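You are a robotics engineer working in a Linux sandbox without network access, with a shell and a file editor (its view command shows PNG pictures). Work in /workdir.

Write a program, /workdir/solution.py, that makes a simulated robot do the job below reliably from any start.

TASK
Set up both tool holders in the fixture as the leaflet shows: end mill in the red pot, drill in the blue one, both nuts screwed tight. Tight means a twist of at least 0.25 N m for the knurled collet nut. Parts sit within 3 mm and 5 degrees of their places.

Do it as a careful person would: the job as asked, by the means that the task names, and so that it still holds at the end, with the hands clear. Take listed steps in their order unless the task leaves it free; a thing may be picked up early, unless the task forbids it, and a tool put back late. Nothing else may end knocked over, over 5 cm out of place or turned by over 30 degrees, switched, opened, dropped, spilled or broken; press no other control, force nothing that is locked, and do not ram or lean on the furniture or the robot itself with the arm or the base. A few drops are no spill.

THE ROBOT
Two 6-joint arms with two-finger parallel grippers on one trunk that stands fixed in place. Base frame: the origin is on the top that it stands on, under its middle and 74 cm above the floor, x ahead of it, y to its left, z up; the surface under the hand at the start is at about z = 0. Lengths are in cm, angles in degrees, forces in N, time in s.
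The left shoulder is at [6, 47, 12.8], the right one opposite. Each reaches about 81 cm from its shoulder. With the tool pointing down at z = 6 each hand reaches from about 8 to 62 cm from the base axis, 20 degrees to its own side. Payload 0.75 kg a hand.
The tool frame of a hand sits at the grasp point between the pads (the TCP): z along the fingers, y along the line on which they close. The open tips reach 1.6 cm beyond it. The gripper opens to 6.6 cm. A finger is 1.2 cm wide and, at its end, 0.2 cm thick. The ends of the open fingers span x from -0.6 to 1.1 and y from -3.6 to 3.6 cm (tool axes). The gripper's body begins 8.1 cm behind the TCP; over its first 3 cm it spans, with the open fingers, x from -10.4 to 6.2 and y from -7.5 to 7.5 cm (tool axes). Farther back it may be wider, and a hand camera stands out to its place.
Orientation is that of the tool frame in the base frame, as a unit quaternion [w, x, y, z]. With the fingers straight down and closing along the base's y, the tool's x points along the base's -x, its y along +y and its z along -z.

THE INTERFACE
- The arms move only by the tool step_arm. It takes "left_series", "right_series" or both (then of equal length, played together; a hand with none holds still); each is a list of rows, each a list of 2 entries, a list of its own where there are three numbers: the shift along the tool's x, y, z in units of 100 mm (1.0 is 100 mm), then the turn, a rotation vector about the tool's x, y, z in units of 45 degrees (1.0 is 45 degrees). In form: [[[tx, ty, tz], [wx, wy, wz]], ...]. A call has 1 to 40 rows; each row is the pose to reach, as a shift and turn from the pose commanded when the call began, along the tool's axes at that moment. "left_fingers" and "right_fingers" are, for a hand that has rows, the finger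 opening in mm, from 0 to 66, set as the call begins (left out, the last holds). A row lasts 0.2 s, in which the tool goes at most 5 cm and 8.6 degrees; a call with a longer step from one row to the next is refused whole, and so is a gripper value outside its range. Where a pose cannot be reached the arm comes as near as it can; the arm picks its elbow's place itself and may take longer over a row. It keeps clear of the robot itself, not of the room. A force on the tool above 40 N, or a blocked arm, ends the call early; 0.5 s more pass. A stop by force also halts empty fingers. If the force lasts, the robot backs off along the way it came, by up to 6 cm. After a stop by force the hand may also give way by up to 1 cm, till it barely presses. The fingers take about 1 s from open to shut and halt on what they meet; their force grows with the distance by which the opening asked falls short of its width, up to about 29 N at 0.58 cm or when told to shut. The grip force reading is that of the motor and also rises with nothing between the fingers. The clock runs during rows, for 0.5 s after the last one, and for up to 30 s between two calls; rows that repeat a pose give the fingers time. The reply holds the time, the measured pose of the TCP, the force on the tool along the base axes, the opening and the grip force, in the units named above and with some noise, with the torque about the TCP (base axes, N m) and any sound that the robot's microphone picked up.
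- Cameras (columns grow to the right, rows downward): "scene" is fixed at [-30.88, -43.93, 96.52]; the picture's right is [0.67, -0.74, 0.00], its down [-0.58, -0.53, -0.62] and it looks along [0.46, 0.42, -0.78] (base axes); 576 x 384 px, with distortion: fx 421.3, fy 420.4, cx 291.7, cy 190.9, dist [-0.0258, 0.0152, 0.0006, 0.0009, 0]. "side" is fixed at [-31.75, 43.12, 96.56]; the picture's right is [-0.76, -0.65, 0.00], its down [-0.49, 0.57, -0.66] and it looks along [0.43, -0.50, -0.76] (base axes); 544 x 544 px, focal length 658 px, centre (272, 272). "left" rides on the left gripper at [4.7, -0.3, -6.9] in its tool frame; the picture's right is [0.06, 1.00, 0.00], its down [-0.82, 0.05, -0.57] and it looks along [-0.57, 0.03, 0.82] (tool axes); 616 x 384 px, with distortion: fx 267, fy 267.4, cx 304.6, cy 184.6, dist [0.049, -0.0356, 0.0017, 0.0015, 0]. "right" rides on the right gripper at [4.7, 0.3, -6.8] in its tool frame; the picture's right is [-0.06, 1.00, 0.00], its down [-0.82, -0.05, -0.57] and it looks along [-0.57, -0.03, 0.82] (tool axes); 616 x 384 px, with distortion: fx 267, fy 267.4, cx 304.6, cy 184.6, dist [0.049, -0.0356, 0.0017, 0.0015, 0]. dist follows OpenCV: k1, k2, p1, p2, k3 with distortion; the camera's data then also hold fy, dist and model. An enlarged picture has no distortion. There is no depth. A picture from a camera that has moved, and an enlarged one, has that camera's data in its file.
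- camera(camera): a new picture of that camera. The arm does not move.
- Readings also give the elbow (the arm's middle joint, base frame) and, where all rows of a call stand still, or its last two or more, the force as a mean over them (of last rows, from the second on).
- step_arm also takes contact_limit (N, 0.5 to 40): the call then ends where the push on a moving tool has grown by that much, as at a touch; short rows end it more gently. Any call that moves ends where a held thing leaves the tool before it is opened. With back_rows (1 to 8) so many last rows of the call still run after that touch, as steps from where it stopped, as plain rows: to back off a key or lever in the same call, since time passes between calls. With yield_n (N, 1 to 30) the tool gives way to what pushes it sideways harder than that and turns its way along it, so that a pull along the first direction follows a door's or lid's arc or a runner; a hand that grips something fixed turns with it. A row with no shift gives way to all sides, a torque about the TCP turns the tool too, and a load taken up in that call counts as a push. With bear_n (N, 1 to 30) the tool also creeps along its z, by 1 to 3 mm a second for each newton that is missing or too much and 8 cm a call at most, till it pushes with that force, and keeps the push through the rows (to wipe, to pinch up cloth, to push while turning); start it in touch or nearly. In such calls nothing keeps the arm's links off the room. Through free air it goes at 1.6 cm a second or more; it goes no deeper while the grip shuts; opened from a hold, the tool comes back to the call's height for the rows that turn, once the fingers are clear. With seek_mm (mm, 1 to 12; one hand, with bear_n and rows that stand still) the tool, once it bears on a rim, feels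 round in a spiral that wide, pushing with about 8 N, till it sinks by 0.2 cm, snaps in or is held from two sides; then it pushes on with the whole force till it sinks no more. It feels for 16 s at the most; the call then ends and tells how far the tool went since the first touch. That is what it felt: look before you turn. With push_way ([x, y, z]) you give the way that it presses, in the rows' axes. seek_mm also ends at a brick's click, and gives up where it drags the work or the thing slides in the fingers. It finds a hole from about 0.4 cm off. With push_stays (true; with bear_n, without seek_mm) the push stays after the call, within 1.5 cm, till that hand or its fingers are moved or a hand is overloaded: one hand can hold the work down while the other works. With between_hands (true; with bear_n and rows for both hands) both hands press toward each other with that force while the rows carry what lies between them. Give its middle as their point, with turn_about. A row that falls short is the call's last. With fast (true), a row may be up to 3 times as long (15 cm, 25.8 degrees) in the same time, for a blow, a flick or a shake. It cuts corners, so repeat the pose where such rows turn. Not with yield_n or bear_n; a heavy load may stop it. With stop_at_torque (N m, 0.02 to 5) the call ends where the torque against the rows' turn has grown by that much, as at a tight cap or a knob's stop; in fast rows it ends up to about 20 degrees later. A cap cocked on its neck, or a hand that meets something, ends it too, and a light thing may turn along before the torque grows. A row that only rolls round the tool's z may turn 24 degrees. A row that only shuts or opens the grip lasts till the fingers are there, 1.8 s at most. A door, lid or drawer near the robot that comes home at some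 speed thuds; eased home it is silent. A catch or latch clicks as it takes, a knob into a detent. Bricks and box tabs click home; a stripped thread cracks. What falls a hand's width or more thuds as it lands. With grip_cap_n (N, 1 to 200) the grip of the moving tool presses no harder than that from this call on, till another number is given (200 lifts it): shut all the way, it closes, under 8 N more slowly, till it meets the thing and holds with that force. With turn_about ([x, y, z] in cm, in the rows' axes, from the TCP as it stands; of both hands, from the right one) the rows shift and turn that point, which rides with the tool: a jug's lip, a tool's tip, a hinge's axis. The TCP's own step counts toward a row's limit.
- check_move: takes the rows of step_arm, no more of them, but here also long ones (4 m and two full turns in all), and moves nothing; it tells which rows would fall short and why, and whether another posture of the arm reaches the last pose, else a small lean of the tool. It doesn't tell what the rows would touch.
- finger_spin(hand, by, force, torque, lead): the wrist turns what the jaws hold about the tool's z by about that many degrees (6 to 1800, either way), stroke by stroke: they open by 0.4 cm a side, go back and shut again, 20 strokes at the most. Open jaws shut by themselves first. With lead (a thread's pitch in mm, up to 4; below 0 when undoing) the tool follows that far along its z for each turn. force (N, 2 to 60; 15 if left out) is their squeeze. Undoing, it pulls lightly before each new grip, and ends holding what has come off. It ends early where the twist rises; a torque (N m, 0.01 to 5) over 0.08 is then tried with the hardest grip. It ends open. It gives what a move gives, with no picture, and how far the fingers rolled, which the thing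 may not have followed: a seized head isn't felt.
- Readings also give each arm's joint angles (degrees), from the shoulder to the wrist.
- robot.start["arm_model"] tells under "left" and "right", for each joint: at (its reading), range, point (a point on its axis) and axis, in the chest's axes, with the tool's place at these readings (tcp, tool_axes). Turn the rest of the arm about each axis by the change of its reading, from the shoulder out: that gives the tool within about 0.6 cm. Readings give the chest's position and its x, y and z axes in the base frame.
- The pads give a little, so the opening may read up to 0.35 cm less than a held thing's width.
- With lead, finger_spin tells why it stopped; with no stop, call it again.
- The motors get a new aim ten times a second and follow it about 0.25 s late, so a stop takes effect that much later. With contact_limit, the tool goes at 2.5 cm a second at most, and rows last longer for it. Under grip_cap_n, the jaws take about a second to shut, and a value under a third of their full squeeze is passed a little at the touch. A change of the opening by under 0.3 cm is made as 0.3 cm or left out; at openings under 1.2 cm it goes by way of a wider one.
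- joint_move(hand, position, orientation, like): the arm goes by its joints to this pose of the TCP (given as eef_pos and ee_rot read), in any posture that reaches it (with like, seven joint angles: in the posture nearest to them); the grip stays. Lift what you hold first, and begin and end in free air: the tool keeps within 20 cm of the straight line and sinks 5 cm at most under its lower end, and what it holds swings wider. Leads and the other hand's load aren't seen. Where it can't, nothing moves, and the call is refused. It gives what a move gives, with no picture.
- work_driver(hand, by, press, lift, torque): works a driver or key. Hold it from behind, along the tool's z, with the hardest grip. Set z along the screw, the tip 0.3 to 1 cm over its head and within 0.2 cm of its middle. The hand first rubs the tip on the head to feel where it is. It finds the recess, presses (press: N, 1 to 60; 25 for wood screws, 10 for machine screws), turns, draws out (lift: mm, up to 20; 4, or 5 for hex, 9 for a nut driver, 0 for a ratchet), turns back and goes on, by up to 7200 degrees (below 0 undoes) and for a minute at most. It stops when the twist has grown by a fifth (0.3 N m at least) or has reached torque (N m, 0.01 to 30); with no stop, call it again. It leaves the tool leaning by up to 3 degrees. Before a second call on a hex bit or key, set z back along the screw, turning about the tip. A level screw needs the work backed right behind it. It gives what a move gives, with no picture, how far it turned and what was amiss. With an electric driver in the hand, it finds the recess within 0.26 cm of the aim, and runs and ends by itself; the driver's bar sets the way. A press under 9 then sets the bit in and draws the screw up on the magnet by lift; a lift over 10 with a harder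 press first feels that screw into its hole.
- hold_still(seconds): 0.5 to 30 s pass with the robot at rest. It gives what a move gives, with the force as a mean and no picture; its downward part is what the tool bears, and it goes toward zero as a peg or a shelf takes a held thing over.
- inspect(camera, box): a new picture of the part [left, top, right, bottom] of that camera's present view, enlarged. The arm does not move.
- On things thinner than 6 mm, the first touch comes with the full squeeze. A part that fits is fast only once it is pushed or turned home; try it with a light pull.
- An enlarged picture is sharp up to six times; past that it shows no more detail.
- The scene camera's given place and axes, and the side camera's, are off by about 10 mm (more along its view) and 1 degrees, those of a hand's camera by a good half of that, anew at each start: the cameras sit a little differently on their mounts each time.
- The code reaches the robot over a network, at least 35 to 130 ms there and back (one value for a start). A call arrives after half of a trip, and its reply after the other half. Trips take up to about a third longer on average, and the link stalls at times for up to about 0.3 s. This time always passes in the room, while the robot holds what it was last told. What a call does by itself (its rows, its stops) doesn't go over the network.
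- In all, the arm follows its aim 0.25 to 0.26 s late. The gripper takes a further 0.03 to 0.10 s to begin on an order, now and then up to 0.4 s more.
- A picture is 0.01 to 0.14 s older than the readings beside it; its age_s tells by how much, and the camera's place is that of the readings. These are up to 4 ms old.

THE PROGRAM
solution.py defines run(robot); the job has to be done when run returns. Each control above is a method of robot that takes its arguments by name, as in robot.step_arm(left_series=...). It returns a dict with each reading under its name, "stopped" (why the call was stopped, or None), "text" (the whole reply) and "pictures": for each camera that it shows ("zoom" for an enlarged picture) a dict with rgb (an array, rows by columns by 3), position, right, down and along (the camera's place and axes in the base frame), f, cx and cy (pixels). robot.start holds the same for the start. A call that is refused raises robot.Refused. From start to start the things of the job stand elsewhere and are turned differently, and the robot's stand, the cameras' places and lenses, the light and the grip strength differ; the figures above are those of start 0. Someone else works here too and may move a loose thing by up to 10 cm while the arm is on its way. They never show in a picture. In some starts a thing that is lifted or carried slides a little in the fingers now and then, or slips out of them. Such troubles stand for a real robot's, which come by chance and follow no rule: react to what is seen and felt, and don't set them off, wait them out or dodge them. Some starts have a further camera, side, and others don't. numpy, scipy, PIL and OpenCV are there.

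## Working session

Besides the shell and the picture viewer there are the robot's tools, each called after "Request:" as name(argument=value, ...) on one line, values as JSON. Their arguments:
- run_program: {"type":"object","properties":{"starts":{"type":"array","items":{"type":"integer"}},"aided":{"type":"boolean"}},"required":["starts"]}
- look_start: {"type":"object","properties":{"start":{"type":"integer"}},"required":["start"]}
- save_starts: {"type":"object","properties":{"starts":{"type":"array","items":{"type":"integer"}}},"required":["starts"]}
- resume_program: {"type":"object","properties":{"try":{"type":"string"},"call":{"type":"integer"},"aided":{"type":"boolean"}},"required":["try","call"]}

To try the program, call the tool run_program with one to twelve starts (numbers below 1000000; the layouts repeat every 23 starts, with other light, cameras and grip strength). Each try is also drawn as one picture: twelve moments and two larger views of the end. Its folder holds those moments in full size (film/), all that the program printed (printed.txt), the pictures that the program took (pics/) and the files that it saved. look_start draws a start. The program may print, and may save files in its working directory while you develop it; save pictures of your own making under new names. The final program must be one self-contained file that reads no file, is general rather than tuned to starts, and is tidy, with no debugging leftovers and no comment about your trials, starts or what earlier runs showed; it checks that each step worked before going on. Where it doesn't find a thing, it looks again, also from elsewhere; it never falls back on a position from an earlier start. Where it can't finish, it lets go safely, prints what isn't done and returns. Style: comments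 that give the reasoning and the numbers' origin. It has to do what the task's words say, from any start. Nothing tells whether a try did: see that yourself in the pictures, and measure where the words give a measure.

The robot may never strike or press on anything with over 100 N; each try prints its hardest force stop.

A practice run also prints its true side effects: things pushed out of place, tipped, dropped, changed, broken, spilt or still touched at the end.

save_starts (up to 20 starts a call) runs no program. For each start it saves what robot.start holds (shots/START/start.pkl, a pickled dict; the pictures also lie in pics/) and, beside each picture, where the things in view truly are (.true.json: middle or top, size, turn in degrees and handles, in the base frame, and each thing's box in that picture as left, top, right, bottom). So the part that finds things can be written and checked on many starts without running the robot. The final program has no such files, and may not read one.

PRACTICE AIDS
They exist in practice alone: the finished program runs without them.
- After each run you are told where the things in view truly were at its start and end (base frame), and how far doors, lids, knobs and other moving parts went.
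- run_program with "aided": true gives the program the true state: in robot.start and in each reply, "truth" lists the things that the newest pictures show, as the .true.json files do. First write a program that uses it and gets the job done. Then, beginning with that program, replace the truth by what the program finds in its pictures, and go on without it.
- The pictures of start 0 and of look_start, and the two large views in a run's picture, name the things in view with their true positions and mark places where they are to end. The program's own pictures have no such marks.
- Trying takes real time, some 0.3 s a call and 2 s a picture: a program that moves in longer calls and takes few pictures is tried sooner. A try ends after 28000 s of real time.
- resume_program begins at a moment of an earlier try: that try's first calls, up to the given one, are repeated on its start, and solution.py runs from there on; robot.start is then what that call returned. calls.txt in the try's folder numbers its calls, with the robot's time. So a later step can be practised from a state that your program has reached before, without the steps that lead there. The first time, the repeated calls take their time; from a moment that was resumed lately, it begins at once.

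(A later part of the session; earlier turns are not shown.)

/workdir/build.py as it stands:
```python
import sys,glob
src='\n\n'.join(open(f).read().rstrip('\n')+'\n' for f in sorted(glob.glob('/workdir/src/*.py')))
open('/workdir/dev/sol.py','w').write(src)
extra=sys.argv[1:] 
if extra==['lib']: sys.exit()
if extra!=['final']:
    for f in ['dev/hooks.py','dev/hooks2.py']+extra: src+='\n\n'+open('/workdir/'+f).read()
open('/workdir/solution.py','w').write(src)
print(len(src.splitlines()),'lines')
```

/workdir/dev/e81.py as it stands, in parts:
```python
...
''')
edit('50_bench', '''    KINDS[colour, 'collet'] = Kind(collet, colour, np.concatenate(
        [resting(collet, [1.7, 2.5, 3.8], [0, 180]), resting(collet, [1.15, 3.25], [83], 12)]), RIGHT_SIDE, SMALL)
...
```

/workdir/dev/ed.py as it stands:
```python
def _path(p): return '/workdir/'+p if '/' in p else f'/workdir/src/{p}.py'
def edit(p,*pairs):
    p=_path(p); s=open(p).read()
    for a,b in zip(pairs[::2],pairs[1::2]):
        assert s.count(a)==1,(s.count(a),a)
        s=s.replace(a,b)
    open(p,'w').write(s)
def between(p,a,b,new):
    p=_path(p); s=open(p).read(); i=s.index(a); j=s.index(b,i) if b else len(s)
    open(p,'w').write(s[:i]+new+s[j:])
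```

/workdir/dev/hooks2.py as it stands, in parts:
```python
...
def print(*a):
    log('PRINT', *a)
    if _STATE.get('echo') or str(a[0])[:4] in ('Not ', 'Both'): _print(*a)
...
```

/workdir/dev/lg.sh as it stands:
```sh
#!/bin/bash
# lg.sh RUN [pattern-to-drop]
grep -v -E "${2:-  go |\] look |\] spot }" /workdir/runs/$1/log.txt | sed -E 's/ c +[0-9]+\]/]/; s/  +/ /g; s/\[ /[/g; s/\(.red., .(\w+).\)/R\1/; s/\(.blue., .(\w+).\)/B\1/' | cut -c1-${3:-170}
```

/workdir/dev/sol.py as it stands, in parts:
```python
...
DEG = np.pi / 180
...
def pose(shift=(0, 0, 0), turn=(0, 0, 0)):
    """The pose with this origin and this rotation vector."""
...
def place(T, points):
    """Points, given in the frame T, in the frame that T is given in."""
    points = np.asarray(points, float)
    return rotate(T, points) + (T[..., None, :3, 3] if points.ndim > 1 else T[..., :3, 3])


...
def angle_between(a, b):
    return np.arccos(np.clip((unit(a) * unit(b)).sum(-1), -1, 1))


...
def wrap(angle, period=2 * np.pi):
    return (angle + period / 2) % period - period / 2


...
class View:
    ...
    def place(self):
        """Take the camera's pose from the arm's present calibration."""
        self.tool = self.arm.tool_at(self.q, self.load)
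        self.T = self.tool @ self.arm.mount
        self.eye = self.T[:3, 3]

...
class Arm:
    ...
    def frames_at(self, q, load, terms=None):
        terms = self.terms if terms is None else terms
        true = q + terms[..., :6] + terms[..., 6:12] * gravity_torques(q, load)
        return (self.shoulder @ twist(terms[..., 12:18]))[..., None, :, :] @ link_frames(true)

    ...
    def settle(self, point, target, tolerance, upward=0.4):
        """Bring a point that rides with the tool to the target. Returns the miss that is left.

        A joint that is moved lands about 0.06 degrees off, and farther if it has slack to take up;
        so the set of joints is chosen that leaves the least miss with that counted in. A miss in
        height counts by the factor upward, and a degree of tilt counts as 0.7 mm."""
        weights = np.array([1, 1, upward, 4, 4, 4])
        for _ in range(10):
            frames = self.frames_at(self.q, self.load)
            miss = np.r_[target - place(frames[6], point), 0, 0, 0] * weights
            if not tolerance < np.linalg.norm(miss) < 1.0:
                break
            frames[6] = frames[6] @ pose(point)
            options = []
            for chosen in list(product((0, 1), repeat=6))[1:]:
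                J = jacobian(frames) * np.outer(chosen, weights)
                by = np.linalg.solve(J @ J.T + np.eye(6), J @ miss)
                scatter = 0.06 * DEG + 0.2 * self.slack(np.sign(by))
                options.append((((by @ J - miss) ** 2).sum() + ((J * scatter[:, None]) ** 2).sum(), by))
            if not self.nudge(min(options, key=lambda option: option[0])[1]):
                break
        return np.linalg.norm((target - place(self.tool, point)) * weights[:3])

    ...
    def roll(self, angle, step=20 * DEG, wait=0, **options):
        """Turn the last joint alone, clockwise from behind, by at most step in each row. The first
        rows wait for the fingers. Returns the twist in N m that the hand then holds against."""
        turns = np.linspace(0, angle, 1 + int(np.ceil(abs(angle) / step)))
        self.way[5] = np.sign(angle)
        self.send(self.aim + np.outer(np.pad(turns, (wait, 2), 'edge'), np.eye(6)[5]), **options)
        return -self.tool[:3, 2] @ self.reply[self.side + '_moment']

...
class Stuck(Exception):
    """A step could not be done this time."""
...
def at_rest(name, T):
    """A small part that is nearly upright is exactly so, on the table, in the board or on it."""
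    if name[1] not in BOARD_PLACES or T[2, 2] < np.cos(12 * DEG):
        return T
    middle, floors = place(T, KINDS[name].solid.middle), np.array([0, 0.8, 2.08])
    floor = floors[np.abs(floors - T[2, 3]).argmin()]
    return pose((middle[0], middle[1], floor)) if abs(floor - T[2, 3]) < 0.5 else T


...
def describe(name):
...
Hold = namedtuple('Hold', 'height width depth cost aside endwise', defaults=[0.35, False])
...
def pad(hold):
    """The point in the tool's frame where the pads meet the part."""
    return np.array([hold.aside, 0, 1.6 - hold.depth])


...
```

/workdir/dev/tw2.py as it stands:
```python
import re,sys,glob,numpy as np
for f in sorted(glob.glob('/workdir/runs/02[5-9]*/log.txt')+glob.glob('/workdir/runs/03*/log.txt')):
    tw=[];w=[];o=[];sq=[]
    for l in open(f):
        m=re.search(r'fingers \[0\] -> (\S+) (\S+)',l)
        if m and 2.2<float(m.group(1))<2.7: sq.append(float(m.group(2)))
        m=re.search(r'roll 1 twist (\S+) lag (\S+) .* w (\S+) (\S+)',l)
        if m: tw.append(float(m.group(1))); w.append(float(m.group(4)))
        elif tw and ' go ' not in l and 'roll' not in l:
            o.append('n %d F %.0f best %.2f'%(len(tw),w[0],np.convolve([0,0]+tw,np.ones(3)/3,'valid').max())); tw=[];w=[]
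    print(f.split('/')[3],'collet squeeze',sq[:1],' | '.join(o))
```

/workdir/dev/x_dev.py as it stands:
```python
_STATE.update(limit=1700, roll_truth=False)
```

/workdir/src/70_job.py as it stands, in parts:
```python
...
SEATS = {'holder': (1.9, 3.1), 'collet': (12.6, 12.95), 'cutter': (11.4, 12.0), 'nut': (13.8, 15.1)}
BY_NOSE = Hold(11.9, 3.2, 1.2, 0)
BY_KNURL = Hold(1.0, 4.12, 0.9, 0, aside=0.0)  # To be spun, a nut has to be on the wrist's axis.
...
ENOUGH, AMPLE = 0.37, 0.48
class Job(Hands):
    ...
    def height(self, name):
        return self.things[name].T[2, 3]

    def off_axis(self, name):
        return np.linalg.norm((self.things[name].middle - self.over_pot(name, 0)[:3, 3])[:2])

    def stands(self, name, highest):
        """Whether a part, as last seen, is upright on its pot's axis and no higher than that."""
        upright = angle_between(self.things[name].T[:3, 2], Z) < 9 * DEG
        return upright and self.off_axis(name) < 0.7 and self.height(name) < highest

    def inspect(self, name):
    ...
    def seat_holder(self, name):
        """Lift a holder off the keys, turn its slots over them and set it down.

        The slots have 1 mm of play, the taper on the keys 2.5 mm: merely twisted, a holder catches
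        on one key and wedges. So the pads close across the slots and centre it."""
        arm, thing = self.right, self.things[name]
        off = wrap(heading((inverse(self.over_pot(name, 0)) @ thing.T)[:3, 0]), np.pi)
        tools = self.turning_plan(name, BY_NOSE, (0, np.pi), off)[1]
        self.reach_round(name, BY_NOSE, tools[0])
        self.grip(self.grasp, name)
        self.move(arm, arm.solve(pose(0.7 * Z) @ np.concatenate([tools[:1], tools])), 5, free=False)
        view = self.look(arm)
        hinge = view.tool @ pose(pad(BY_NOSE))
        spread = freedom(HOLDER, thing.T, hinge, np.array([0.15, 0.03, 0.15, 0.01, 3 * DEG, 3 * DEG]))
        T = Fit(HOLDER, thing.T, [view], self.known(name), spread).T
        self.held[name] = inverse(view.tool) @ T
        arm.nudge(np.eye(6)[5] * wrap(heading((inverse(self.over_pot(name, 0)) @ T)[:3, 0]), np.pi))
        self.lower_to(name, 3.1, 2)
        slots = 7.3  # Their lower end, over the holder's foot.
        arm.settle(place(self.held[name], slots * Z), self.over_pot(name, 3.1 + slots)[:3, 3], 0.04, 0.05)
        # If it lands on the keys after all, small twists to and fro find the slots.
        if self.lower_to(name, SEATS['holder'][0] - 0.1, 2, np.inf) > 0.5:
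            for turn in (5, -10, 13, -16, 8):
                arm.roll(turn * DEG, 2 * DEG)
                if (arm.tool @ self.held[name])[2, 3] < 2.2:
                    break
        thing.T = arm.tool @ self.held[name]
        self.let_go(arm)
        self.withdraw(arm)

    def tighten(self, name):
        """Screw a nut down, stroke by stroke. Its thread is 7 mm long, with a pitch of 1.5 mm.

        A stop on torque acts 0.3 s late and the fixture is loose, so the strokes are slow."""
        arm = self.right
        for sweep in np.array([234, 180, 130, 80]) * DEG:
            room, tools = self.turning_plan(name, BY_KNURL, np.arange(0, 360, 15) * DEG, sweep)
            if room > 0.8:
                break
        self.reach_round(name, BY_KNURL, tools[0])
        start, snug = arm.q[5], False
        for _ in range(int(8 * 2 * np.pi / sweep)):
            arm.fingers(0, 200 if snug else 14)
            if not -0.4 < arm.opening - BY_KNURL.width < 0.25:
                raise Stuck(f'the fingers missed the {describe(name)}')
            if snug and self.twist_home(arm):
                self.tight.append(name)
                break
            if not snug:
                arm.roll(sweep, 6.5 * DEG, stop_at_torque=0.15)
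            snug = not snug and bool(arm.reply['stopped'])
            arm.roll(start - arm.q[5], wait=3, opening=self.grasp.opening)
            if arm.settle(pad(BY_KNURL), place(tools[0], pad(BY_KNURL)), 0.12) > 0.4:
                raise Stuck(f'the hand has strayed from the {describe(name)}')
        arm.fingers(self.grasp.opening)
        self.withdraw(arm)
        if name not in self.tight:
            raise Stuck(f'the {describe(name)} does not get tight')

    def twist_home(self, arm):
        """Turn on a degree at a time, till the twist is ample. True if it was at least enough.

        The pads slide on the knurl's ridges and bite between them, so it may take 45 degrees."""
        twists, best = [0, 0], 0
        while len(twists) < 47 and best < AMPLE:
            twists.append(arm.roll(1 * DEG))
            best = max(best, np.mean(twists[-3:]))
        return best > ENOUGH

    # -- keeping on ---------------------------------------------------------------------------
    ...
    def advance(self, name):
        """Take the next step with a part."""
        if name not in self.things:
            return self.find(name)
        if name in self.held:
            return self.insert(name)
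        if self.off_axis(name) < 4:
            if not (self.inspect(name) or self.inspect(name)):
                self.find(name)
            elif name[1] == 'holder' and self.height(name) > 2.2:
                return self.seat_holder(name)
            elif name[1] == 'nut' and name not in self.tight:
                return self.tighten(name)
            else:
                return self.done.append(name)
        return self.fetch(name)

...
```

```bash
cd /workdir/dev && python3 - <<'E'
from ed import *
edit('70_job',
"""        start, snug = arm.q[5], False
        for _ in range(int(8 * 2 * np.pi / sweep)):
""","""        start, snug, twists = arm.q[5], False, []
        for _ in range(int(8 * 2 * np.pi / sweep) + 4):
""",
"""            if snug and self.twist_home(arm):
                self.tight.append(name)
                break
            if not snug:
                arm.roll(sweep, 6.5 * DEG, stop_at_torque=0.15)
            snug = not snug and bool(arm.reply['stopped'])
            arm.roll(start - arm.q[5], wait=3, opening=self.grasp.opening)
            if arm.settle(pad(BY_KNURL), place(tools[0], pad(BY_KNURL)), 0.12) > 0.4:
                raise Stuck(f'the hand has strayed from the {describe(name)}')
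""","""            if snug:
                twists.append(self.twist_home(arm))
                snug = twists[-1] > 0.2
                if max(twists) > (AMPLE if len(twists) < 4 else ENOUGH):
                    self.tight.append(name)
                    break
            else:
                arm.roll(sweep, 6.5 * DEG, stop_at_torque=0.15)
                snug = bool(arm.reply['stopped'])
            arm.roll(start - arm.q[5], wait=3, opening=self.grasp.opening)
            # A weak grip slides on the knurl. Set 2 mm off the middle, the pads' edges bite into it.
            point = pad(BY_KNURL) - 0.2 * X * (snug and len(twists) > 0)
            if arm.settle(point, place(tools[0], pad(BY_KNURL)), 0.1) > 0.4:
                raise Stuck(f'the hand has strayed from the {describe(name)}')
""",
'''        """Turn on a degree at a time, till the twist is ample. True if it was at least enough.

        The pads slide on the knurl's ridges and bite between them, so it may take 45 degrees."""
        twists, best = [0, 0], 0
        while len(twists) < 47 and best < AMPLE:
            twists.append(arm.roll(1 * DEG))
            best = max(best, np.mean(twists[-3:]))
        return best > ENOUGH
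''','''        """Turn on a degree at a time, till the twist is ample. Returns the most that was held.

        The pads slide on the knurl's ridges and bite between them, so it may take 45 degrees.
        If the fingers close by 3 mm meanwhile, they are slipping off the nut's side."""
        twists, best = [0, 0], 0
        while len(twists) < 47 and best <= AMPLE and arm.opening > BY_KNURL.width - 0.3:
            twists.append(arm.roll(1 * DEG))
            best = max(best, np.mean(twists[-3:]))
        return best
''',
'''    def stands(self, name, highest):
        """Whether a part, as last seen, is upright on its pot's axis and no higher than that."""
        upright = angle_between(self.things[name].T[:3, 2], Z) < 9 * DEG
        return upright and self.off_axis(name) < 0.7 and self.height(name) < highest
''','''    def stands(self, name, highest, lean=9 * DEG):
        """Whether a part, as last seen, is upright on its pot's axis and no higher than that."""
        upright = angle_between(self.things[name].T[:3, 2], Z) < lean
        return upright and self.off_axis(name) < 0.7 and self.height(name) < highest
''',
"""            elif name[1] == 'holder' and self.height(name) > 2.2:
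""","""            # A holder that rests on both keys stands 0.9 cm too high; on one, it leans by 4 degrees.
            elif name[1] == 'holder' and not self.stands(name, 2.2, 2 * DEG):
""",
"""        arm, thing = self.right, self.things[name]
        off = wrap(""","""        arm, thing = self.right, self.things[name]
        thing.T = pose((ON_KEYS - self.height(name)) * Z) @ thing.T
        off = wrap(""",
"""BY_NOSE = Hold(""","""ON_KEYS = 2.7
BY_NOSE = Hold(""")
edit('40_arm',
"""        weights = np.array([1, 1, upward, 4, 4, 4])
        for _ in range(10):
            frames = self.frames_at(self.q, self.load)
            miss = np.r_[target - place(frames[6], point), 0, 0, 0] * weights
            if not tolerance < np.linalg.norm(miss) < 1.0:
                break
""","""        weights, spent = np.array([1, 1, upward, 4, 4, 4]), 0
        for _ in range(10):
            frames = self.frames_at(self.q, self.load)
            miss = np.r_[target - place(frames[6], point), 0, 0, 0] * weights
            # A miss of 1 cm, or nudges that add up to half as much again, mean something is in the way.
            spent += np.linalg.norm(miss)
            if not tolerance < np.linalg.norm(miss) < 1.0 or spent > 1.5:
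                break
""")
edit('50_bench',"T[2, 2] < np.cos(12 * DEG)","T[2, 2] < np.cos(20 * DEG)")
E
cd /workdir; grep -n "ENOUGH, AMPLE" -B8 src/70_job.py; python3 build.py dev/x_dev.py
```

```text
4-
5-# Heights of a part's lower end over the table when it is in place, and the highest at which it
6-# counts as put in: a holder may still rest on the keys, a nut on the start of its thread.
7-SEATS = {'holder': (1.9, 3.1), 'collet': (12.6, 12.95), 'cutter': (11.4, 12.0), 'nut': (13.8, 15.1)}
8-ON_KEYS = 2.7
9-BY_NOSE = Hold(11.9, 3.2, 1.2, 0)
10-BY_KNURL = Hold(1.0, 4.12, 0.9, 0, aside=0.0)  # To be spun, a nut has to be on the wrist's axis.
11-# N m. 0.25 is asked for; the readings include 0.08 of the wrist's friction and scatter by 0.04.
12:ENOUGH, AMPLE = 0.37, 0.48
2490 lines
```

```bash
cd /workdir/dev && python3 - <<'E'
from ed import *
edit('70_job',"ON_KEYS = 2.7\n","ON_KEYS = 2.7  # The same height, for a holder whose slots have not found the keys.\n")
E
cd /workdir; python3 build.py dev/x_dev.py
```

```text
2490 lines
```

Request:
run_program(starts=[32,25,35,36,39,40], aided=true)

```text
start 32: the program ran to its end; ended at 1269 s after 634 calls; force stops 0; side effects: none; picture: runs/033_start32/film.png
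truly, at the start (base frame, cm): tightening fixture middle [13.0, -4.0, 5.0], turned -90.0 degrees; tool holder middle [14.0, 12.9, 3.4], turned 156.0 degrees; red collet middle [6.5, -27.7, 1.7], turned -136.0 degrees; end mill middle [24.8, -23.7, 4.9], turned -97.0 degrees; tool holder middle [28.4, 35.6, 2.3], turned -94.0 degrees; blue collet middle [11.0, -29.0, 2.5], turned -97.0 degrees; twist drill middle [23.9, -30.6, 4.9], turned -97.0 degrees; knurled collet nut middle [18.4, -22.9, 3.3], turned -97.0 degrees; knurled collet nut middle [17.5, -29.8, 3.3], turned -97.0 degrees; collet board middle [17.6, -26.3, 1.2], turned -97.0 degrees; tool set leaflet middle [41.5, -12.6, 13.3], turned -85.0 degrees; taper stand middle [21.0, 16.4, 4.3], turned -89.0 degrees
truly, at the end (base frame, cm): tightening fixture middle [12.9, -4.0, 5.0], turned -90.0 degrees; tool holder middle [12.9, -8.4, 8.4], turned -92.0 degrees; red collet middle [13.0, 0.6, 14.3], turned -147.0 degrees; end mill middle [12.9, 0.6, 15.5], turned -62.0 degrees; tool holder middle [13.0, 0.6, 8.4], turned -92.0 degrees; blue collet middle [12.9, -8.5, 14.3], turned -121.0 degrees; twist drill middle [12.9, -8.5, 15.5], turned -68.0 degrees; knurled collet nut middle [13.0, 0.6, 15.0], turned -114.0 degrees; knurled collet nut middle [12.9, -8.4, 15.0], turned -98.0 degrees; tool set leaflet middle [41.5, -12.6, 13.3], turned -85.0 degrees; collet board middle [17.6, -26.3, 1.2], turned -97.0 degrees; taper stand middle [21.0, 16.4, 4.3], turned -89.0 degrees
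Both tool holders are set up.

start 25: the program ran to its end; ended at 940 s after 420 calls; force stops 0; side effects: none; picture: runs/033_start25/film.png
truly, at the start (base frame, cm): tightening fixture middle [13.0, -4.0, 5.0], turned -90.0 degrees; tool holder middle [9.0, 10.9, 2.3], turned 99.0 degrees; red collet middle [12.2, -22.9, 2.5], turned -93.0 degrees; end mill middle [25.1, -23.5, 4.9], turned -93.0 degrees; tool holder middle [26.7, 18.2, 2.1], turned 98.0 degrees; blue collet middle [11.8, -29.9, 2.5], turned -93.0 degrees; twist drill middle [24.8, -30.5, 4.9], turned -93.0 degrees; knurled collet nut middle [18.8, -23.2, 3.3], turned -93.0 degrees; knurled collet nut middle [18.4, -30.2, 3.3], turned -93.0 degrees; collet board middle [18.2, -26.7, 1.2], turned -93.0 degrees
truly, at the end (base frame, cm): tightening fixture middle [13.0, -4.0, 5.0], turned -90.0 degrees; tool holder middle [13.0, -8.4, 8.4], turned -91.0 degrees; red collet middle [13.0, 0.5, 14.3], turned -88.0 degrees; end mill middle [13.0, 0.5, 15.5], turned -61.0 degrees; tool holder middle [13.0, 0.5, 8.4], turned -91.0 degrees; blue collet middle [13.0, -8.4, 14.3], turned -122.0 degrees; twist drill middle [13.0, -8.4, 15.5], turned -52.0 degrees; knurled collet nut middle [13.0, 0.5, 15.0], turned -91.0 degrees; knurled collet nut middle [13.0, -8.4, 15.0], turned -76.0 degrees; collet board middle [18.2, -26.7, 1.2], turned -93.0 degrees; tool set leaflet middle [42.4, -8.0, 13.3], turned -81.0 degrees
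Both tool holders are set up.

start 35: the program ran to its end; ended at 937 s after 419 calls; force stops 0; side effects: none; picture: runs/033_start35/film.png
truly, at the start (base frame, cm): tightening fixture middle [13.0, -4.0, 5.0], turned -90.0 degrees; tool holder middle [8.6, 12.8, 3.4], turned 161.0 degrees; red collet middle [10.5, -22.1, 2.5], turned -108.0 degrees; end mill middle [22.9, -26.2, 4.9], turned -108.0 degrees; tool holder middle [18.6, 8.4, 2.1], turned 159.0 degrees; blue collet middle [8.3, -28.8, 2.5], turned -108.0 degrees; twist drill middle [20.7, -32.9, 4.9], turned -108.0 degrees; knurled collet nut middle [16.8, -24.2, 3.3], turned -108.0 degrees; knurled collet nut middle [14.6, -30.9, 3.3], turned -108.0 degrees; tool set leaflet middle [40.1, -16.2, 13.3], turned -88.0 degrees; collet board middle [15.3, -27.4, 1.2], turned -108.0 degrees
truly, at the end (base frame, cm): tightening fixture middle [13.0, -4.0, 5.0], turned -90.0 degrees; tool holder middle [13.0, 0.6, 8.4], turned -91.0 degrees; red collet middle [13.0, 0.6, 14.3], turned -104.0 degrees; end mill middle [13.0, 0.6, 15.5], turned -76.0 degrees; tool holder middle [12.9, -8.5, 8.4], turned 89.0 degrees; blue collet middle [12.9, -8.5, 14.3], turned -81.0 degrees; twist drill middle [12.9, -8.5, 15.5], turned -75.0 degrees; knurled collet nut middle [13.0, 0.6, 15.0], turned -115.0 degrees; knurled collet nut middle [12.9, -8.5, 15.0], turned -84.0 degrees; tool set leaflet middle [40.1, -16.2, 13.3], turned -88.0 degrees; collet board middle [15.3, -27.4, 1.2], turned -108.0 degrees
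Both tool holders are set up.

start 36: the program ran to its end; ended at 925 s after 421 calls; force stops 0; side effects: none; picture: runs/033_start36/film.png
truly, at the start (base frame, cm): tightening fixture middle [13.0, -4.1, 5.0], turned -90.0 degrees; tool holder middle [-5.0, 19.6, 2.3], turned -5.0 degrees; red collet middle [13.1, -20.1, 2.5], turned -95.0 degrees; end mill middle [26.1, -21.2, 4.9], turned -95.0 degrees; tool holder middle [19.2, 12.4, 2.1], turned 2.0 degrees; blue collet middle [10.1, -33.0, 1.7], turned -173.0 degrees; twist drill middle [25.5, -28.1, 4.9], turned -95.0 degrees; knurled collet nut middle [19.7, -20.6, 3.3], turned -95.0 degrees; knurled collet nut middle [19.1, -27.6, 3.3], turned -95.0 degrees; collet board middle [19.0, -24.1, 1.2], turned -95.0 degrees; tool set leaflet middle [43.0, -7.8, 13.3], turned -93.0 degrees; taper stand middle [17.6, 20.6, 4.3], turned -79.0 degrees
truly, at the end (base frame, cm): tightening fixture middle [13.0, -4.0, 5.0], turned -90.0 degrees; tool holder middle [13.0, -8.5, 8.4], turned -92.0 degrees; red collet middle [13.0, 0.4, 14.3], turned -35.0 degrees; end mill middle [13.0, 0.4, 15.5], turned -64.0 degrees; tool holder middle [13.0, 0.4, 8.4], turned 89.0 degrees; blue collet middle [12.9, -8.5, 14.3], turned -15.0 degrees; twist drill middle [12.9, -8.5, 15.5], turned -74.0 degrees; knurled collet nut middle [13.0, 0.4, 15.0], turned -89.0 degrees; knurled collet nut middle [13.0, -8.5, 15.0], turned -90.0 degrees; collet board middle [19.0, -24.1, 1.2], turned -95.0 degrees; tool set leaflet middle [43.0, -7.8, 13.3], turned -93.0 degrees; taper stand middle [17.6, 20.6, 4.3], turned -79.0 degrees
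Both tool holders are set up.

start 39: the program ran to its end; ended at 947 s after 410 calls; force stops 0; side effects: none; picture: runs/033_start39/film.png
truly, at the start (base frame, cm): tightening fixture middle [13.0, -4.0, 5.0], turned -90.0 degrees; tool holder middle [7.7, 26.8, 2.1], turned -169.0 degrees; red collet middle [6.8, -21.4, 2.5], turned -90.0 degrees; end mill middle [19.8, -21.3, 4.9], turned -90.0 degrees; tool holder middle [18.2, 5.8, 2.9], turned -143.0 degrees; blue collet middle [6.8, -28.4, 2.5], turned -90.0 degrees; twist drill middle [19.8, -28.3, 4.9], turned -90.0 degrees; knurled collet nut middle [13.4, -21.3, 3.3], turned -90.0 degrees; knurled collet nut middle [13.4, -28.3, 3.3], turned -90.0 degrees; tool set leaflet middle [41.5, -12.7, 13.3], turned -99.0 degrees; collet board middle [13.0, -24.8, 1.2], turned -90.0 degrees
truly, at the end (base frame, cm): tightening fixture middle [13.0, -4.0, 5.0], turned -90.0 degrees; tool holder middle [13.0, 0.4, 8.4], turned -91.0 degrees; red collet middle [13.0, 0.4, 14.3], turned -88.0 degrees; end mill middle [12.9, 0.4, 15.5], turned -76.0 degrees; tool holder middle [13.0, -8.5, 8.4], turned -91.0 degrees; blue collet middle [13.0, -8.5, 14.3], turned -103.0 degrees; twist drill middle [13.0, -8.5, 15.5], turned -72.0 degrees; knurled collet nut middle [13.0, 0.4, 15.0], turned -108.0 degrees; knurled collet nut middle [13.0, -8.5, 15.0], turned -92.0 degrees; tool set leaflet middle [41.5, -12.7, 13.3], turned -99.0 degrees; collet board middle [13.0, -24.8, 1.2], turned -90.0 degrees
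Both tool holders are set up.

start 40: the program ran to its end; ended at 900 s after 373 calls; force stops 0; side effects: none; picture: runs/033_start40/film.png
truly, at the start (base frame, cm): tightening fixture middle [13.0, -4.0, 5.0], turned -90.0 degrees; tool holder middle [0.4, 29.8, 2.1], turned -148.0 degrees; red collet middle [27.3, -32.9, 1.7], turned 156.0 degrees; end mill middle [18.8, -20.7, 4.9], turned -75.0 degrees; tool holder middle [27.9, 22.9, 2.1], turned -50.0 degrees; blue collet middle [8.1, -30.9, 2.5], turned -75.0 degrees; twist drill middle [20.6, -27.4, 4.9], turned -75.0 degrees; knurled collet nut middle [12.6, -22.4, 3.3], turned -75.0 degrees; knurled collet nut middle [14.5, -29.1, 3.3], turned -75.0 degrees; collet board middle [13.2, -25.9, 1.2], turned -75.0 degrees
truly, at the end (base frame, cm): tightening fixture middle [13.0, -4.0, 5.0], turned -90.0 degrees; tool holder middle [13.0, -8.5, 8.4], turned -91.0 degrees; red collet middle [13.0, 0.5, 14.3], turned -156.0 degrees; end mill middle [13.0, 0.5, 15.5], turned -61.0 degrees; tool holder middle [13.0, 0.5, 8.4], turned 89.0 degrees; blue collet middle [13.0, -8.5, 14.3], turned -83.0 degrees; twist drill middle [13.0, -8.5, 15.5], turned -40.0 degrees; knurled collet nut middle [13.0, 0.5, 15.0], turned -89.0 degrees; knurled collet nut middle [13.0, -8.5, 15.0], turned -74.0 degrees; collet board middle [13.2, -25.9, 1.2], turned -75.0 degrees
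Both tool holders are set up.
```

```bash
cd /workdir; python3 dev/tw2.py | grep 033; for r in runs/033*; do echo $r; grep -E "PRINT|!!|put_down" $r/log.txt | grep -v "stop_at_torque\|torque" | cut -c1-170; done
```

```text
033_start25 collet squeeze [33.5] n 15 F 33 best 0.51 | n 29 F 33 best 0.49
033_start32 collet squeeze [20.6] n 45 F 20 best 0.44 | n 33 F 20 best 0.49 | n 45 F 20 best 0.47 | n 45 F 20 best 0.38 | n 45 F 19 best 0.39 | n 20 F 19 best 0.56
033_start35 collet squeeze [20.9] n 37 F 20 best 0.52 | n 37 F 22 best 0.53
033_start36 collet squeeze [33.0] n 29 F 33 best 0.49 | n 29 F 33 best 0.49
033_start39 collet squeeze [33.2] n 30 F 33 best 0.51 | n 16 F 32 best 0.49
033_start40 collet squeeze [33.1] n 14 F 32 best 0.48 | n 27 F 32 best 0.52
runs/033_start25
[ 38  161.2 c   72] PRINT the fingers did not get down to the holder for the blue pot
[165  410.3 c  103] PRINT the fixture is not to be seen where it was
[238  527.6 c  121] PRINT the fixture is not to be seen where it was
[330  730.2 c  132] PRINT the fixture is not to be seen where it was
[420  939.8 c  138] PRINT Both tool holders are set up.
runs/033_start32
[ 43  169.5 c   79] put_down ('blue', 'holder') [-3.77 15.53  2.3 ] tilt 90.0
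[ 54  199.0 c   92] PRINT no clear way for the left arm
[116  328.4 c  108] put_down ('red', 'holder') [44.85 39.8   2.29] tilt 90.0
[634 1268.9 c  159] PRINT Both tool holders are set up.
runs/033_start35
[ 66  208.9 c   66] PRINT the holder for the red pot is no longer where it was
[ 79  250.4 c   78] !! step_arm stopped in row 7 (left hand): the held thing left the tool; the commanded pose is now the measured one []
[ 79  250.4 c   78] PRINT the left arm was stopped (stopped in row 7 (left hand): the held thing left the tool; the commanded pose is now the measured one)
[ 82  253.4 c   78] PRINT the holder for the red pot slipped out of the fingers
[419  937.0 c  125] PRINT Both tool holders are set up.
runs/033_start36
[ 92  263.3 c   84] put_down ('red', 'holder') [40.66 38.62  2.23] tilt 90.0
[421  925.0 c  132] PRINT Both tool holders are set up.
runs/033_start39
[ 43  155.2 c   74] put_down ('blue', 'holder') [42.78 19.95  2.3 ] tilt 90.0
[106  289.5 c   95] put_down ('red', 'holder') [39.13 21.58  2.3 ] tilt 90.0
[410  946.9 c  145] PRINT Both tool holders are set up.
runs/033_start40
[ 81  266.6 c   91] put_down ('red', 'holder') [46.49 43.84  2.3 ] tilt 90.0
[373  900.1 c  144] PRINT Both tool holders are set up.
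```

View /workdir/runs/033_start32/film.png

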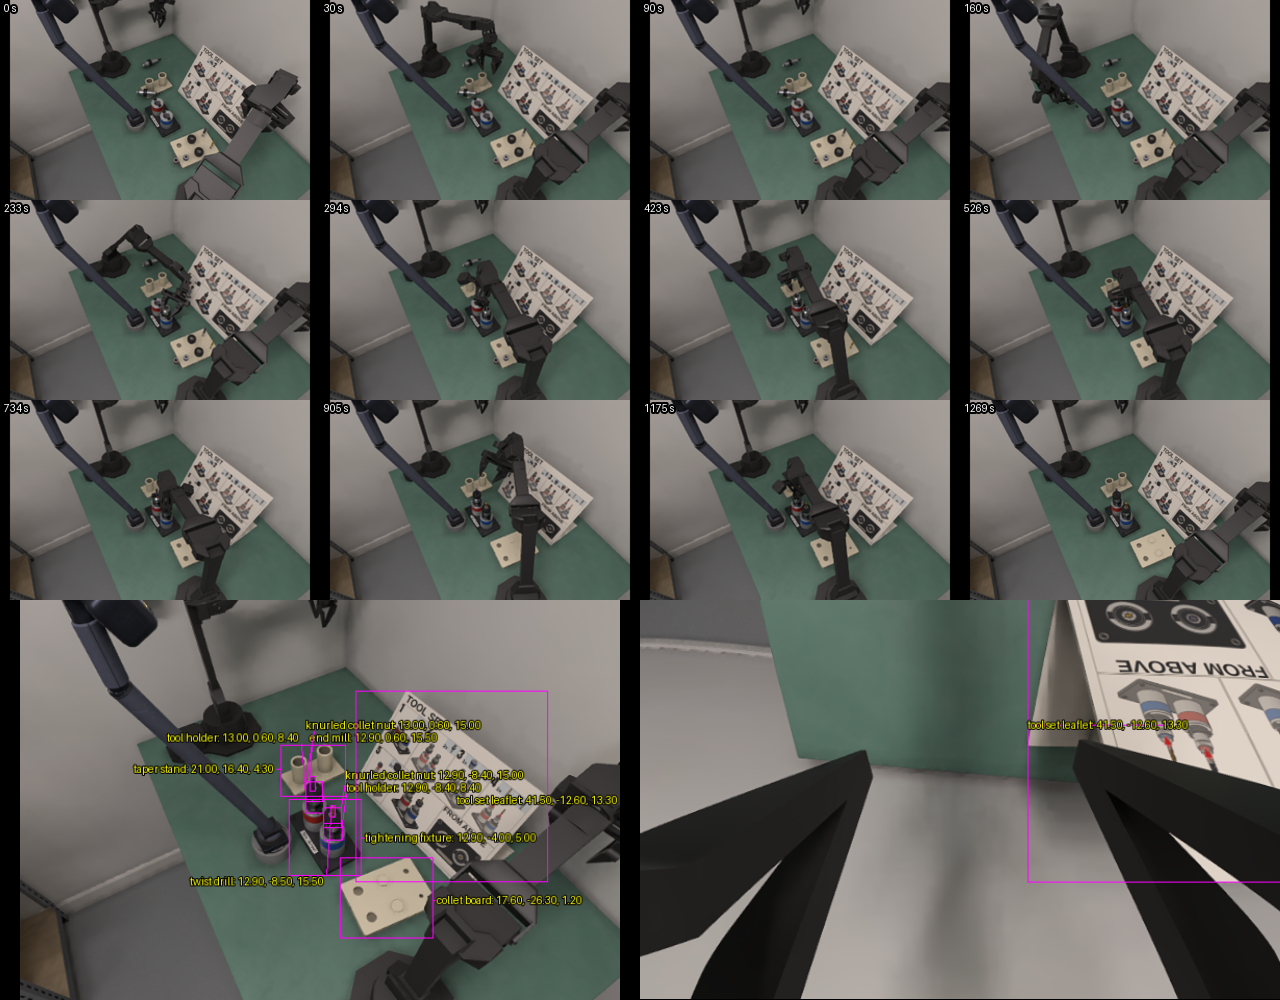

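```bash
cd /workdir; ls v | grep -i leaf; cat src/00_head.py
```

```text
"""Set up two tool holders in the tightening fixture, in the order of the leaflet.

Lengths are in cm and angles in radians unless a name or comment says otherwise. A pose is a
4x4 matrix. The world frame is the robot's base frame, with the table top at z = 0.
"""
from collections import namedtuple
from contextlib import suppress
from copy import copy
from functools import cached_property, lru_cache
from itertools import product

import cv2
import numpy as np
from scipy.spatial import ConvexHull
from scipy.spatial.transform import Rotation

DEG = np.pi / 180
X, Y, Z = np.eye(3)
RNG = np.random.default_rng(0)
```

```bash
cd /workdir; bash dev/lg.sh 033_start32 "nudge|\] spot " 200 | sed -n '/^\[ 4[3-9]/,/^\[ 6[0-4]/p' | head -50
```

```text
(no output)
```

```bash
cd /workdir; awk '{n=substr($0,2,3)+0; if(n>=43 && n<=62) print}' runs/033_start32/log.txt | grep -v -E "nudge|\] spot " | sed -E 's/ c +[0-9]+\]/]/; s/  +/ /g' | cut -c1-190 | head -40; python3 -c "
import cv2
im=cv2.imread('start0/pics/000_side.png'); print(im.shape)"; ls runs/*/pics 2>/dev/null | grep -i zoom | head
```

```text
[ 43 169.5] go l v 10 tcp [-18.14 17.07 8.96] err [ 0.04 -0. -0.09] dq [ 0.11 -0.02 0.18 -0.12 -0.25 -0.04] F [ 1. 0. -6.] M -0.07
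[ 43 169.5] put_down ('blue', 'holder') [-3.77 15.53 2.3 ] tilt 90.0
[ 44 172.4] go l v 20 tcp [-7.2 19.22 22.81] err [ 0.11 0.08 -0.17] dq [ 0.26 -0.14 0.45 -0.3 -0.23 0.07] F [-6. -8. 3.] M 0.06
[ 45 172.4] look 18 left tcp [-7.22 19.39 22.84] q [-124. -3. 95. 14. 100. 56.] anch False (0.0, 0, 0.0)
[ 46 179.8] go l v 20 tcp [-16.71 9.94 20.58] err [ 0.22 -0.12 0.08] dq [ 0.31 -0.42 0.45 -0.01 -0.49 0.27] F [ 1. 2. -6.] M -0.04
[ 47 179.8] look 19 left tcp [-16.63 10.13 20.64] q [-126. 31. 51. 12. 119. 99.] anch False (0.0, 0, 0.0)
[ 47 179.8] find ('blue', 'holder') [-10.29 16.26 2.25] [-3.87 15.6 2.17] tilt 89.3
[ 47 179.8] choose ('blue', 'holder') True left (8.2, 4.6, 1.0) open 6.6 foot [-7.36 0. 3.4 ] slant -70.0 side 0.0
[ 48 191.6] go l v 20.0 tcp [-14.17 16.78 9.47] err [ 0.02 0.04 -0.09] dq [ 0. 0.21 -0.08 -0.06 0.23 -0.17] F [-1. -2. 3.] M 0.01
[ 49 191.6] look 20 left tcp [-14.11 16.84 9.41] q [-132. 12. 102. 16. 77. -134.] anch True (0.76, 144, 0.18)
[ 49 191.6] confirm True [-3.86 15.53 2.06] tilt 90.0 (0.71, 319, 0.17) TRUE d [-0.12 0.1 0.04] tilt 90
[ 50 194.3] go l v 7 tcp [-11.98 16.28 2.95] err [-0.02 -0.1 0.02] dq [ 0.16 0.12 -0.28 -0.18 0.14 0.26] F [-3. -1. 4.] M 0.08
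[ 51 195.3] settle 0.09 miss [-0.05 -0.06 0.13] n 1
[ 52 197.0] fingers [0] -> 4.55 20.0 z 2.63
[ 53 199.0] go l v 8 tcp [-11.83 16.39 5.37] err [-0.06 0.02 -0.26] dq [ 0.05 0.34 0.02 -0.24 -0.29 0. ] F [ -0. 0. -13.] M -0.08
[ 54 199.0] look 21 left tcp [-11.81 16.37 5.38] q [-130. 14. 108. 17. 69. -134.] anch True (0.77, 64, 0.11)
[ 54 199.0] measure foot [-7.3 0.04 3.3 ] slant -69.7 side -0.2 | [-3.86 15.59 4.76] tilt 89.6 alike 1* w 4.55 TRUE d [-0.12 0.18 0.1 ] tilt 90
[ 54 199.0] PRINT no clear way for the left arm
[ 55 207.6] fingers [0] -> 4.55 19.9 z 5.68
[ 56 207.6] look 22 left tcp [-11.92 16.22 5.68] q [-130. 14. 108. 17. 69. -134.] anch True (0.75, 73, 0.05)
[ 56 207.6] measure foot [-7.3 0.05 3.3 ] slant -69.7 side -0.2 | [-3.97 15.45 5.02] tilt 89.3 alike 2* w 4.55 TRUE d [-0.11 0.13 0.1 ] tilt 90
[ 58 220.6] go l v 15 tcp [13.82 -8.24 18.27] err [ 0.2 -0.05 -0.92] dq [ 0.09 0.82 -0.04 0.55 -0.18 -0. ] F [ 1. -3. -2.] M -0.23
[ 59 220.6] look 23 left tcp [13.77 -8.05 18.33] q [-63. 39. 64. -70. 86. -80.] anch True (0.74, 222, 0.09)
[ 59 220.6] measure foot [-7.3 0.09 3.32] slant -69.7 side -0.3 | [13.26 -8.18 10.33] tilt 0.7 alike 2 w 4.55 TRUE d [-0.24 -0.15 -0.19] tilt 1
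[ 60 222.8] go l v 5 tcp [13.64 -8.18 19.23] err [-0.01 0.03 0.03] dq [-0.01 -0.25 0.31 0.07 -0.23 0.07] F [ 1. -0. -12.] M 0.14
[ 61 222.8] look 24 left tcp [13.67 -8.13 19.19] q [-63. 38. 64. -70. 86. -80.] anch True (0.76, 222, 0.06)
[ 61 222.8] measure foot [-7.29 0.09 3.33] slant -69.7 side -0.3 | [13.15 -8.33 11.19] tilt 0.3 alike 2 w 4.55 TRUE d [-0.23 -0.15 -0.15] tilt 1
[ 61 222.8] settle 0.11 miss [-0.04 -0.1 0.01] n 0
[ 62 228.1] go l v 2 tcp [13.46 -8.17 14.84] err [-0.22 -0.04 -0.16] dq [-0.19 0.14 0.24 -0.32 -0.08 -0.26] F [ 1. -2. -2.] M -0.29
[ 62 228.1] lower 4.19 short -0.16 tcp [13.46 -8.17 14.84] F [0.9, -1.5, -1.8]
(544, 544, 3)
001_zoom.json
001_zoom.png
002_zoom.json
002_zoom.png
003_zoom.json
003_zoom.png
004_zoom.json
004_zoom.png
005_zoom.json
005_zoom.png
```

```bash
cd /workdir; ls runs/*/pics/*zoom.png | head -20; ls v | head -80
```

```text
runs/002_start0/pics/001_zoom.png
runs/002_start0/pics/002_zoom.png
runs/002_start0/pics/003_zoom.png
runs/002_start0/pics/004_zoom.png
runs/002_start0/pics/005_zoom.png
runs/002_start0/pics/006_zoom.png
runs/002_start0/pics/007_zoom.png
runs/002_start0/pics/008_zoom.png
runs/002_start0/pics/009_zoom.png
runs/003_start0/pics/005_zoom.png
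runs/003_start0/pics/011_zoom.png
runs/003_start0/pics/035_zoom.png
runs/003_start0/pics/038_zoom.png
runs/003_start0/pics/039_zoom.png
runs/004_start2/pics/003_zoom.png
runs/004_start2/pics/007_zoom.png
runs/004_start2/pics/010_zoom.png
runs/004_start2/pics/014_zoom.png
runs/004_start2/pics/017_zoom.png
runs/004_start2/pics/021_zoom.png
a.png
b.png
```

```bash
cd /workdir; cat mont.py | head -20; python3 mont.py v/a.png 3 0.7 runs/002_start0/pics/00[1-9]_zoom.png
```

```text
import sys, cv2, numpy as np
def mont(files,out,cols=2,scale=1.0,labels=True):
    ims=[cv2.imread(f) if isinstance(f,str) else f for f in files]
    ims=[cv2.resize(i,None,fx=scale,fy=scale,interpolation=cv2.INTER_CUBIC if scale>1 else cv2.INTER_AREA) for i in ims]
    h=max(i.shape[0] for i in ims); w=max(i.shape[1] for i in ims)
    rows=(len(ims)+cols-1)//cols
    M=np.zeros((rows*h,cols*w,3),np.uint8)
    for k,i in enumerate(ims):
        r,c=divmod(k,cols); M[r*h:r*h+i.shape[0],c*w:c*w+i.shape[1]]=i
        if labels and isinstance(files[k],str):
            p=files[k].split('/'); cv2.putText(M,p[-3][-10:]+' '+p[-1][:-4] if len(p)>2 else p[-1],(c*w+3,r*h+12),0,0.42,(0,255,255),1)
    cv2.imwrite(out,M)
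if __name__=='__main__':
    mont(sys.argv[4:],sys.argv[1],int(sys.argv[2]),float(sys.argv[3]))
```

View /workdir/v/a.png

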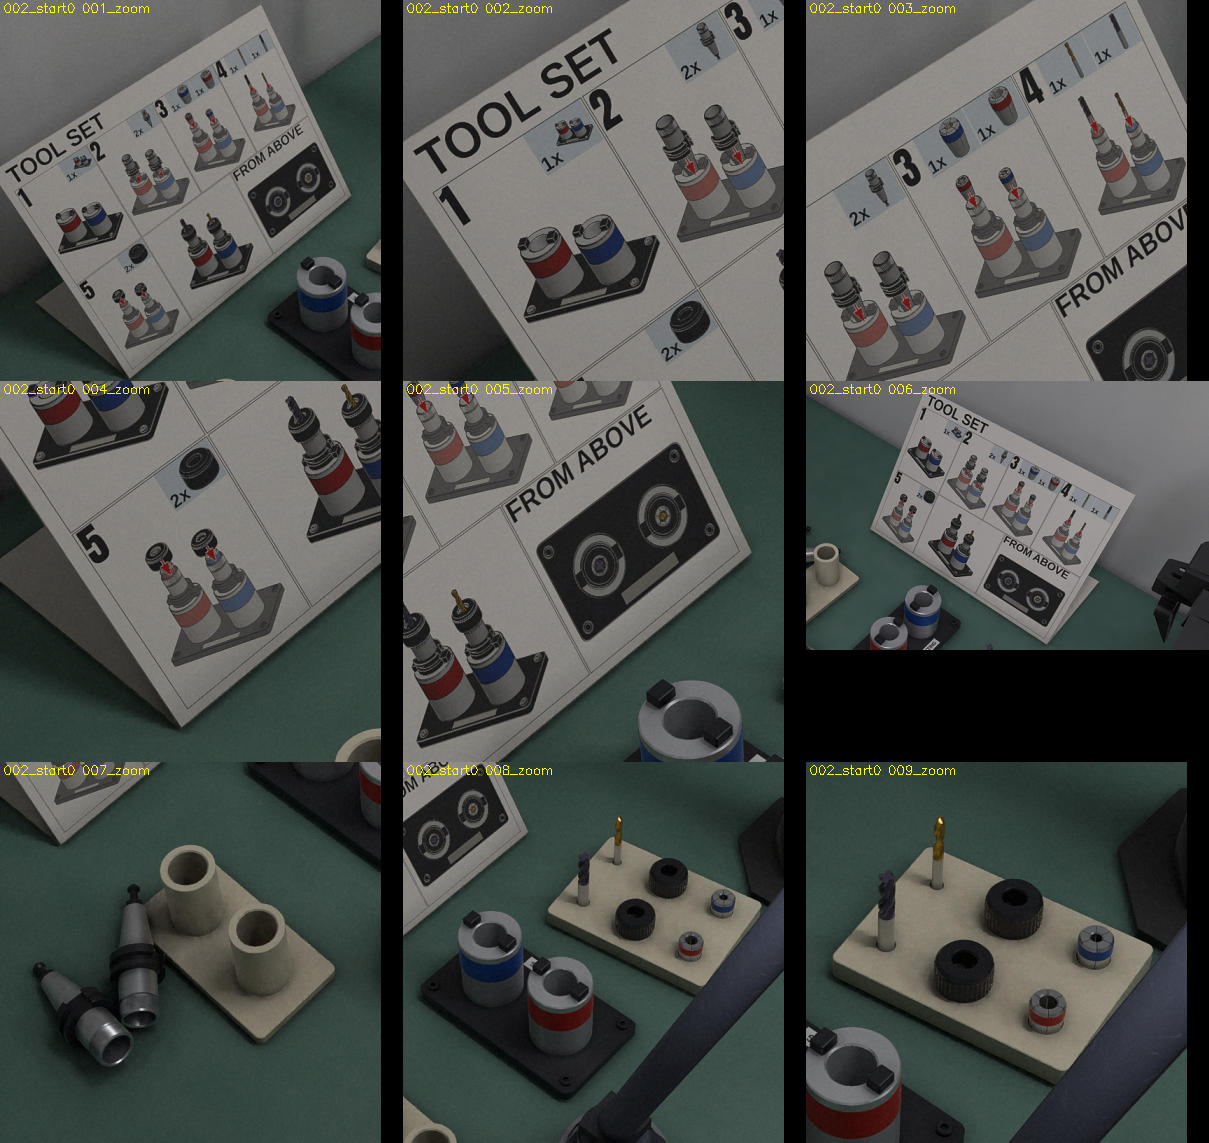

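```bash
cd /workdir/dev && python3 - <<'E'
from ed import *
edit('70_job',"""                    self.tight.append(name)
""","""                    print(f'the {describe(name)} holds {max(twists):.2f} N m by the reading')
                    self.tight.append(name)
""")
E
cd /workdir; python3 build.py dev/x_dev.py
```

```text
2491 lines
```

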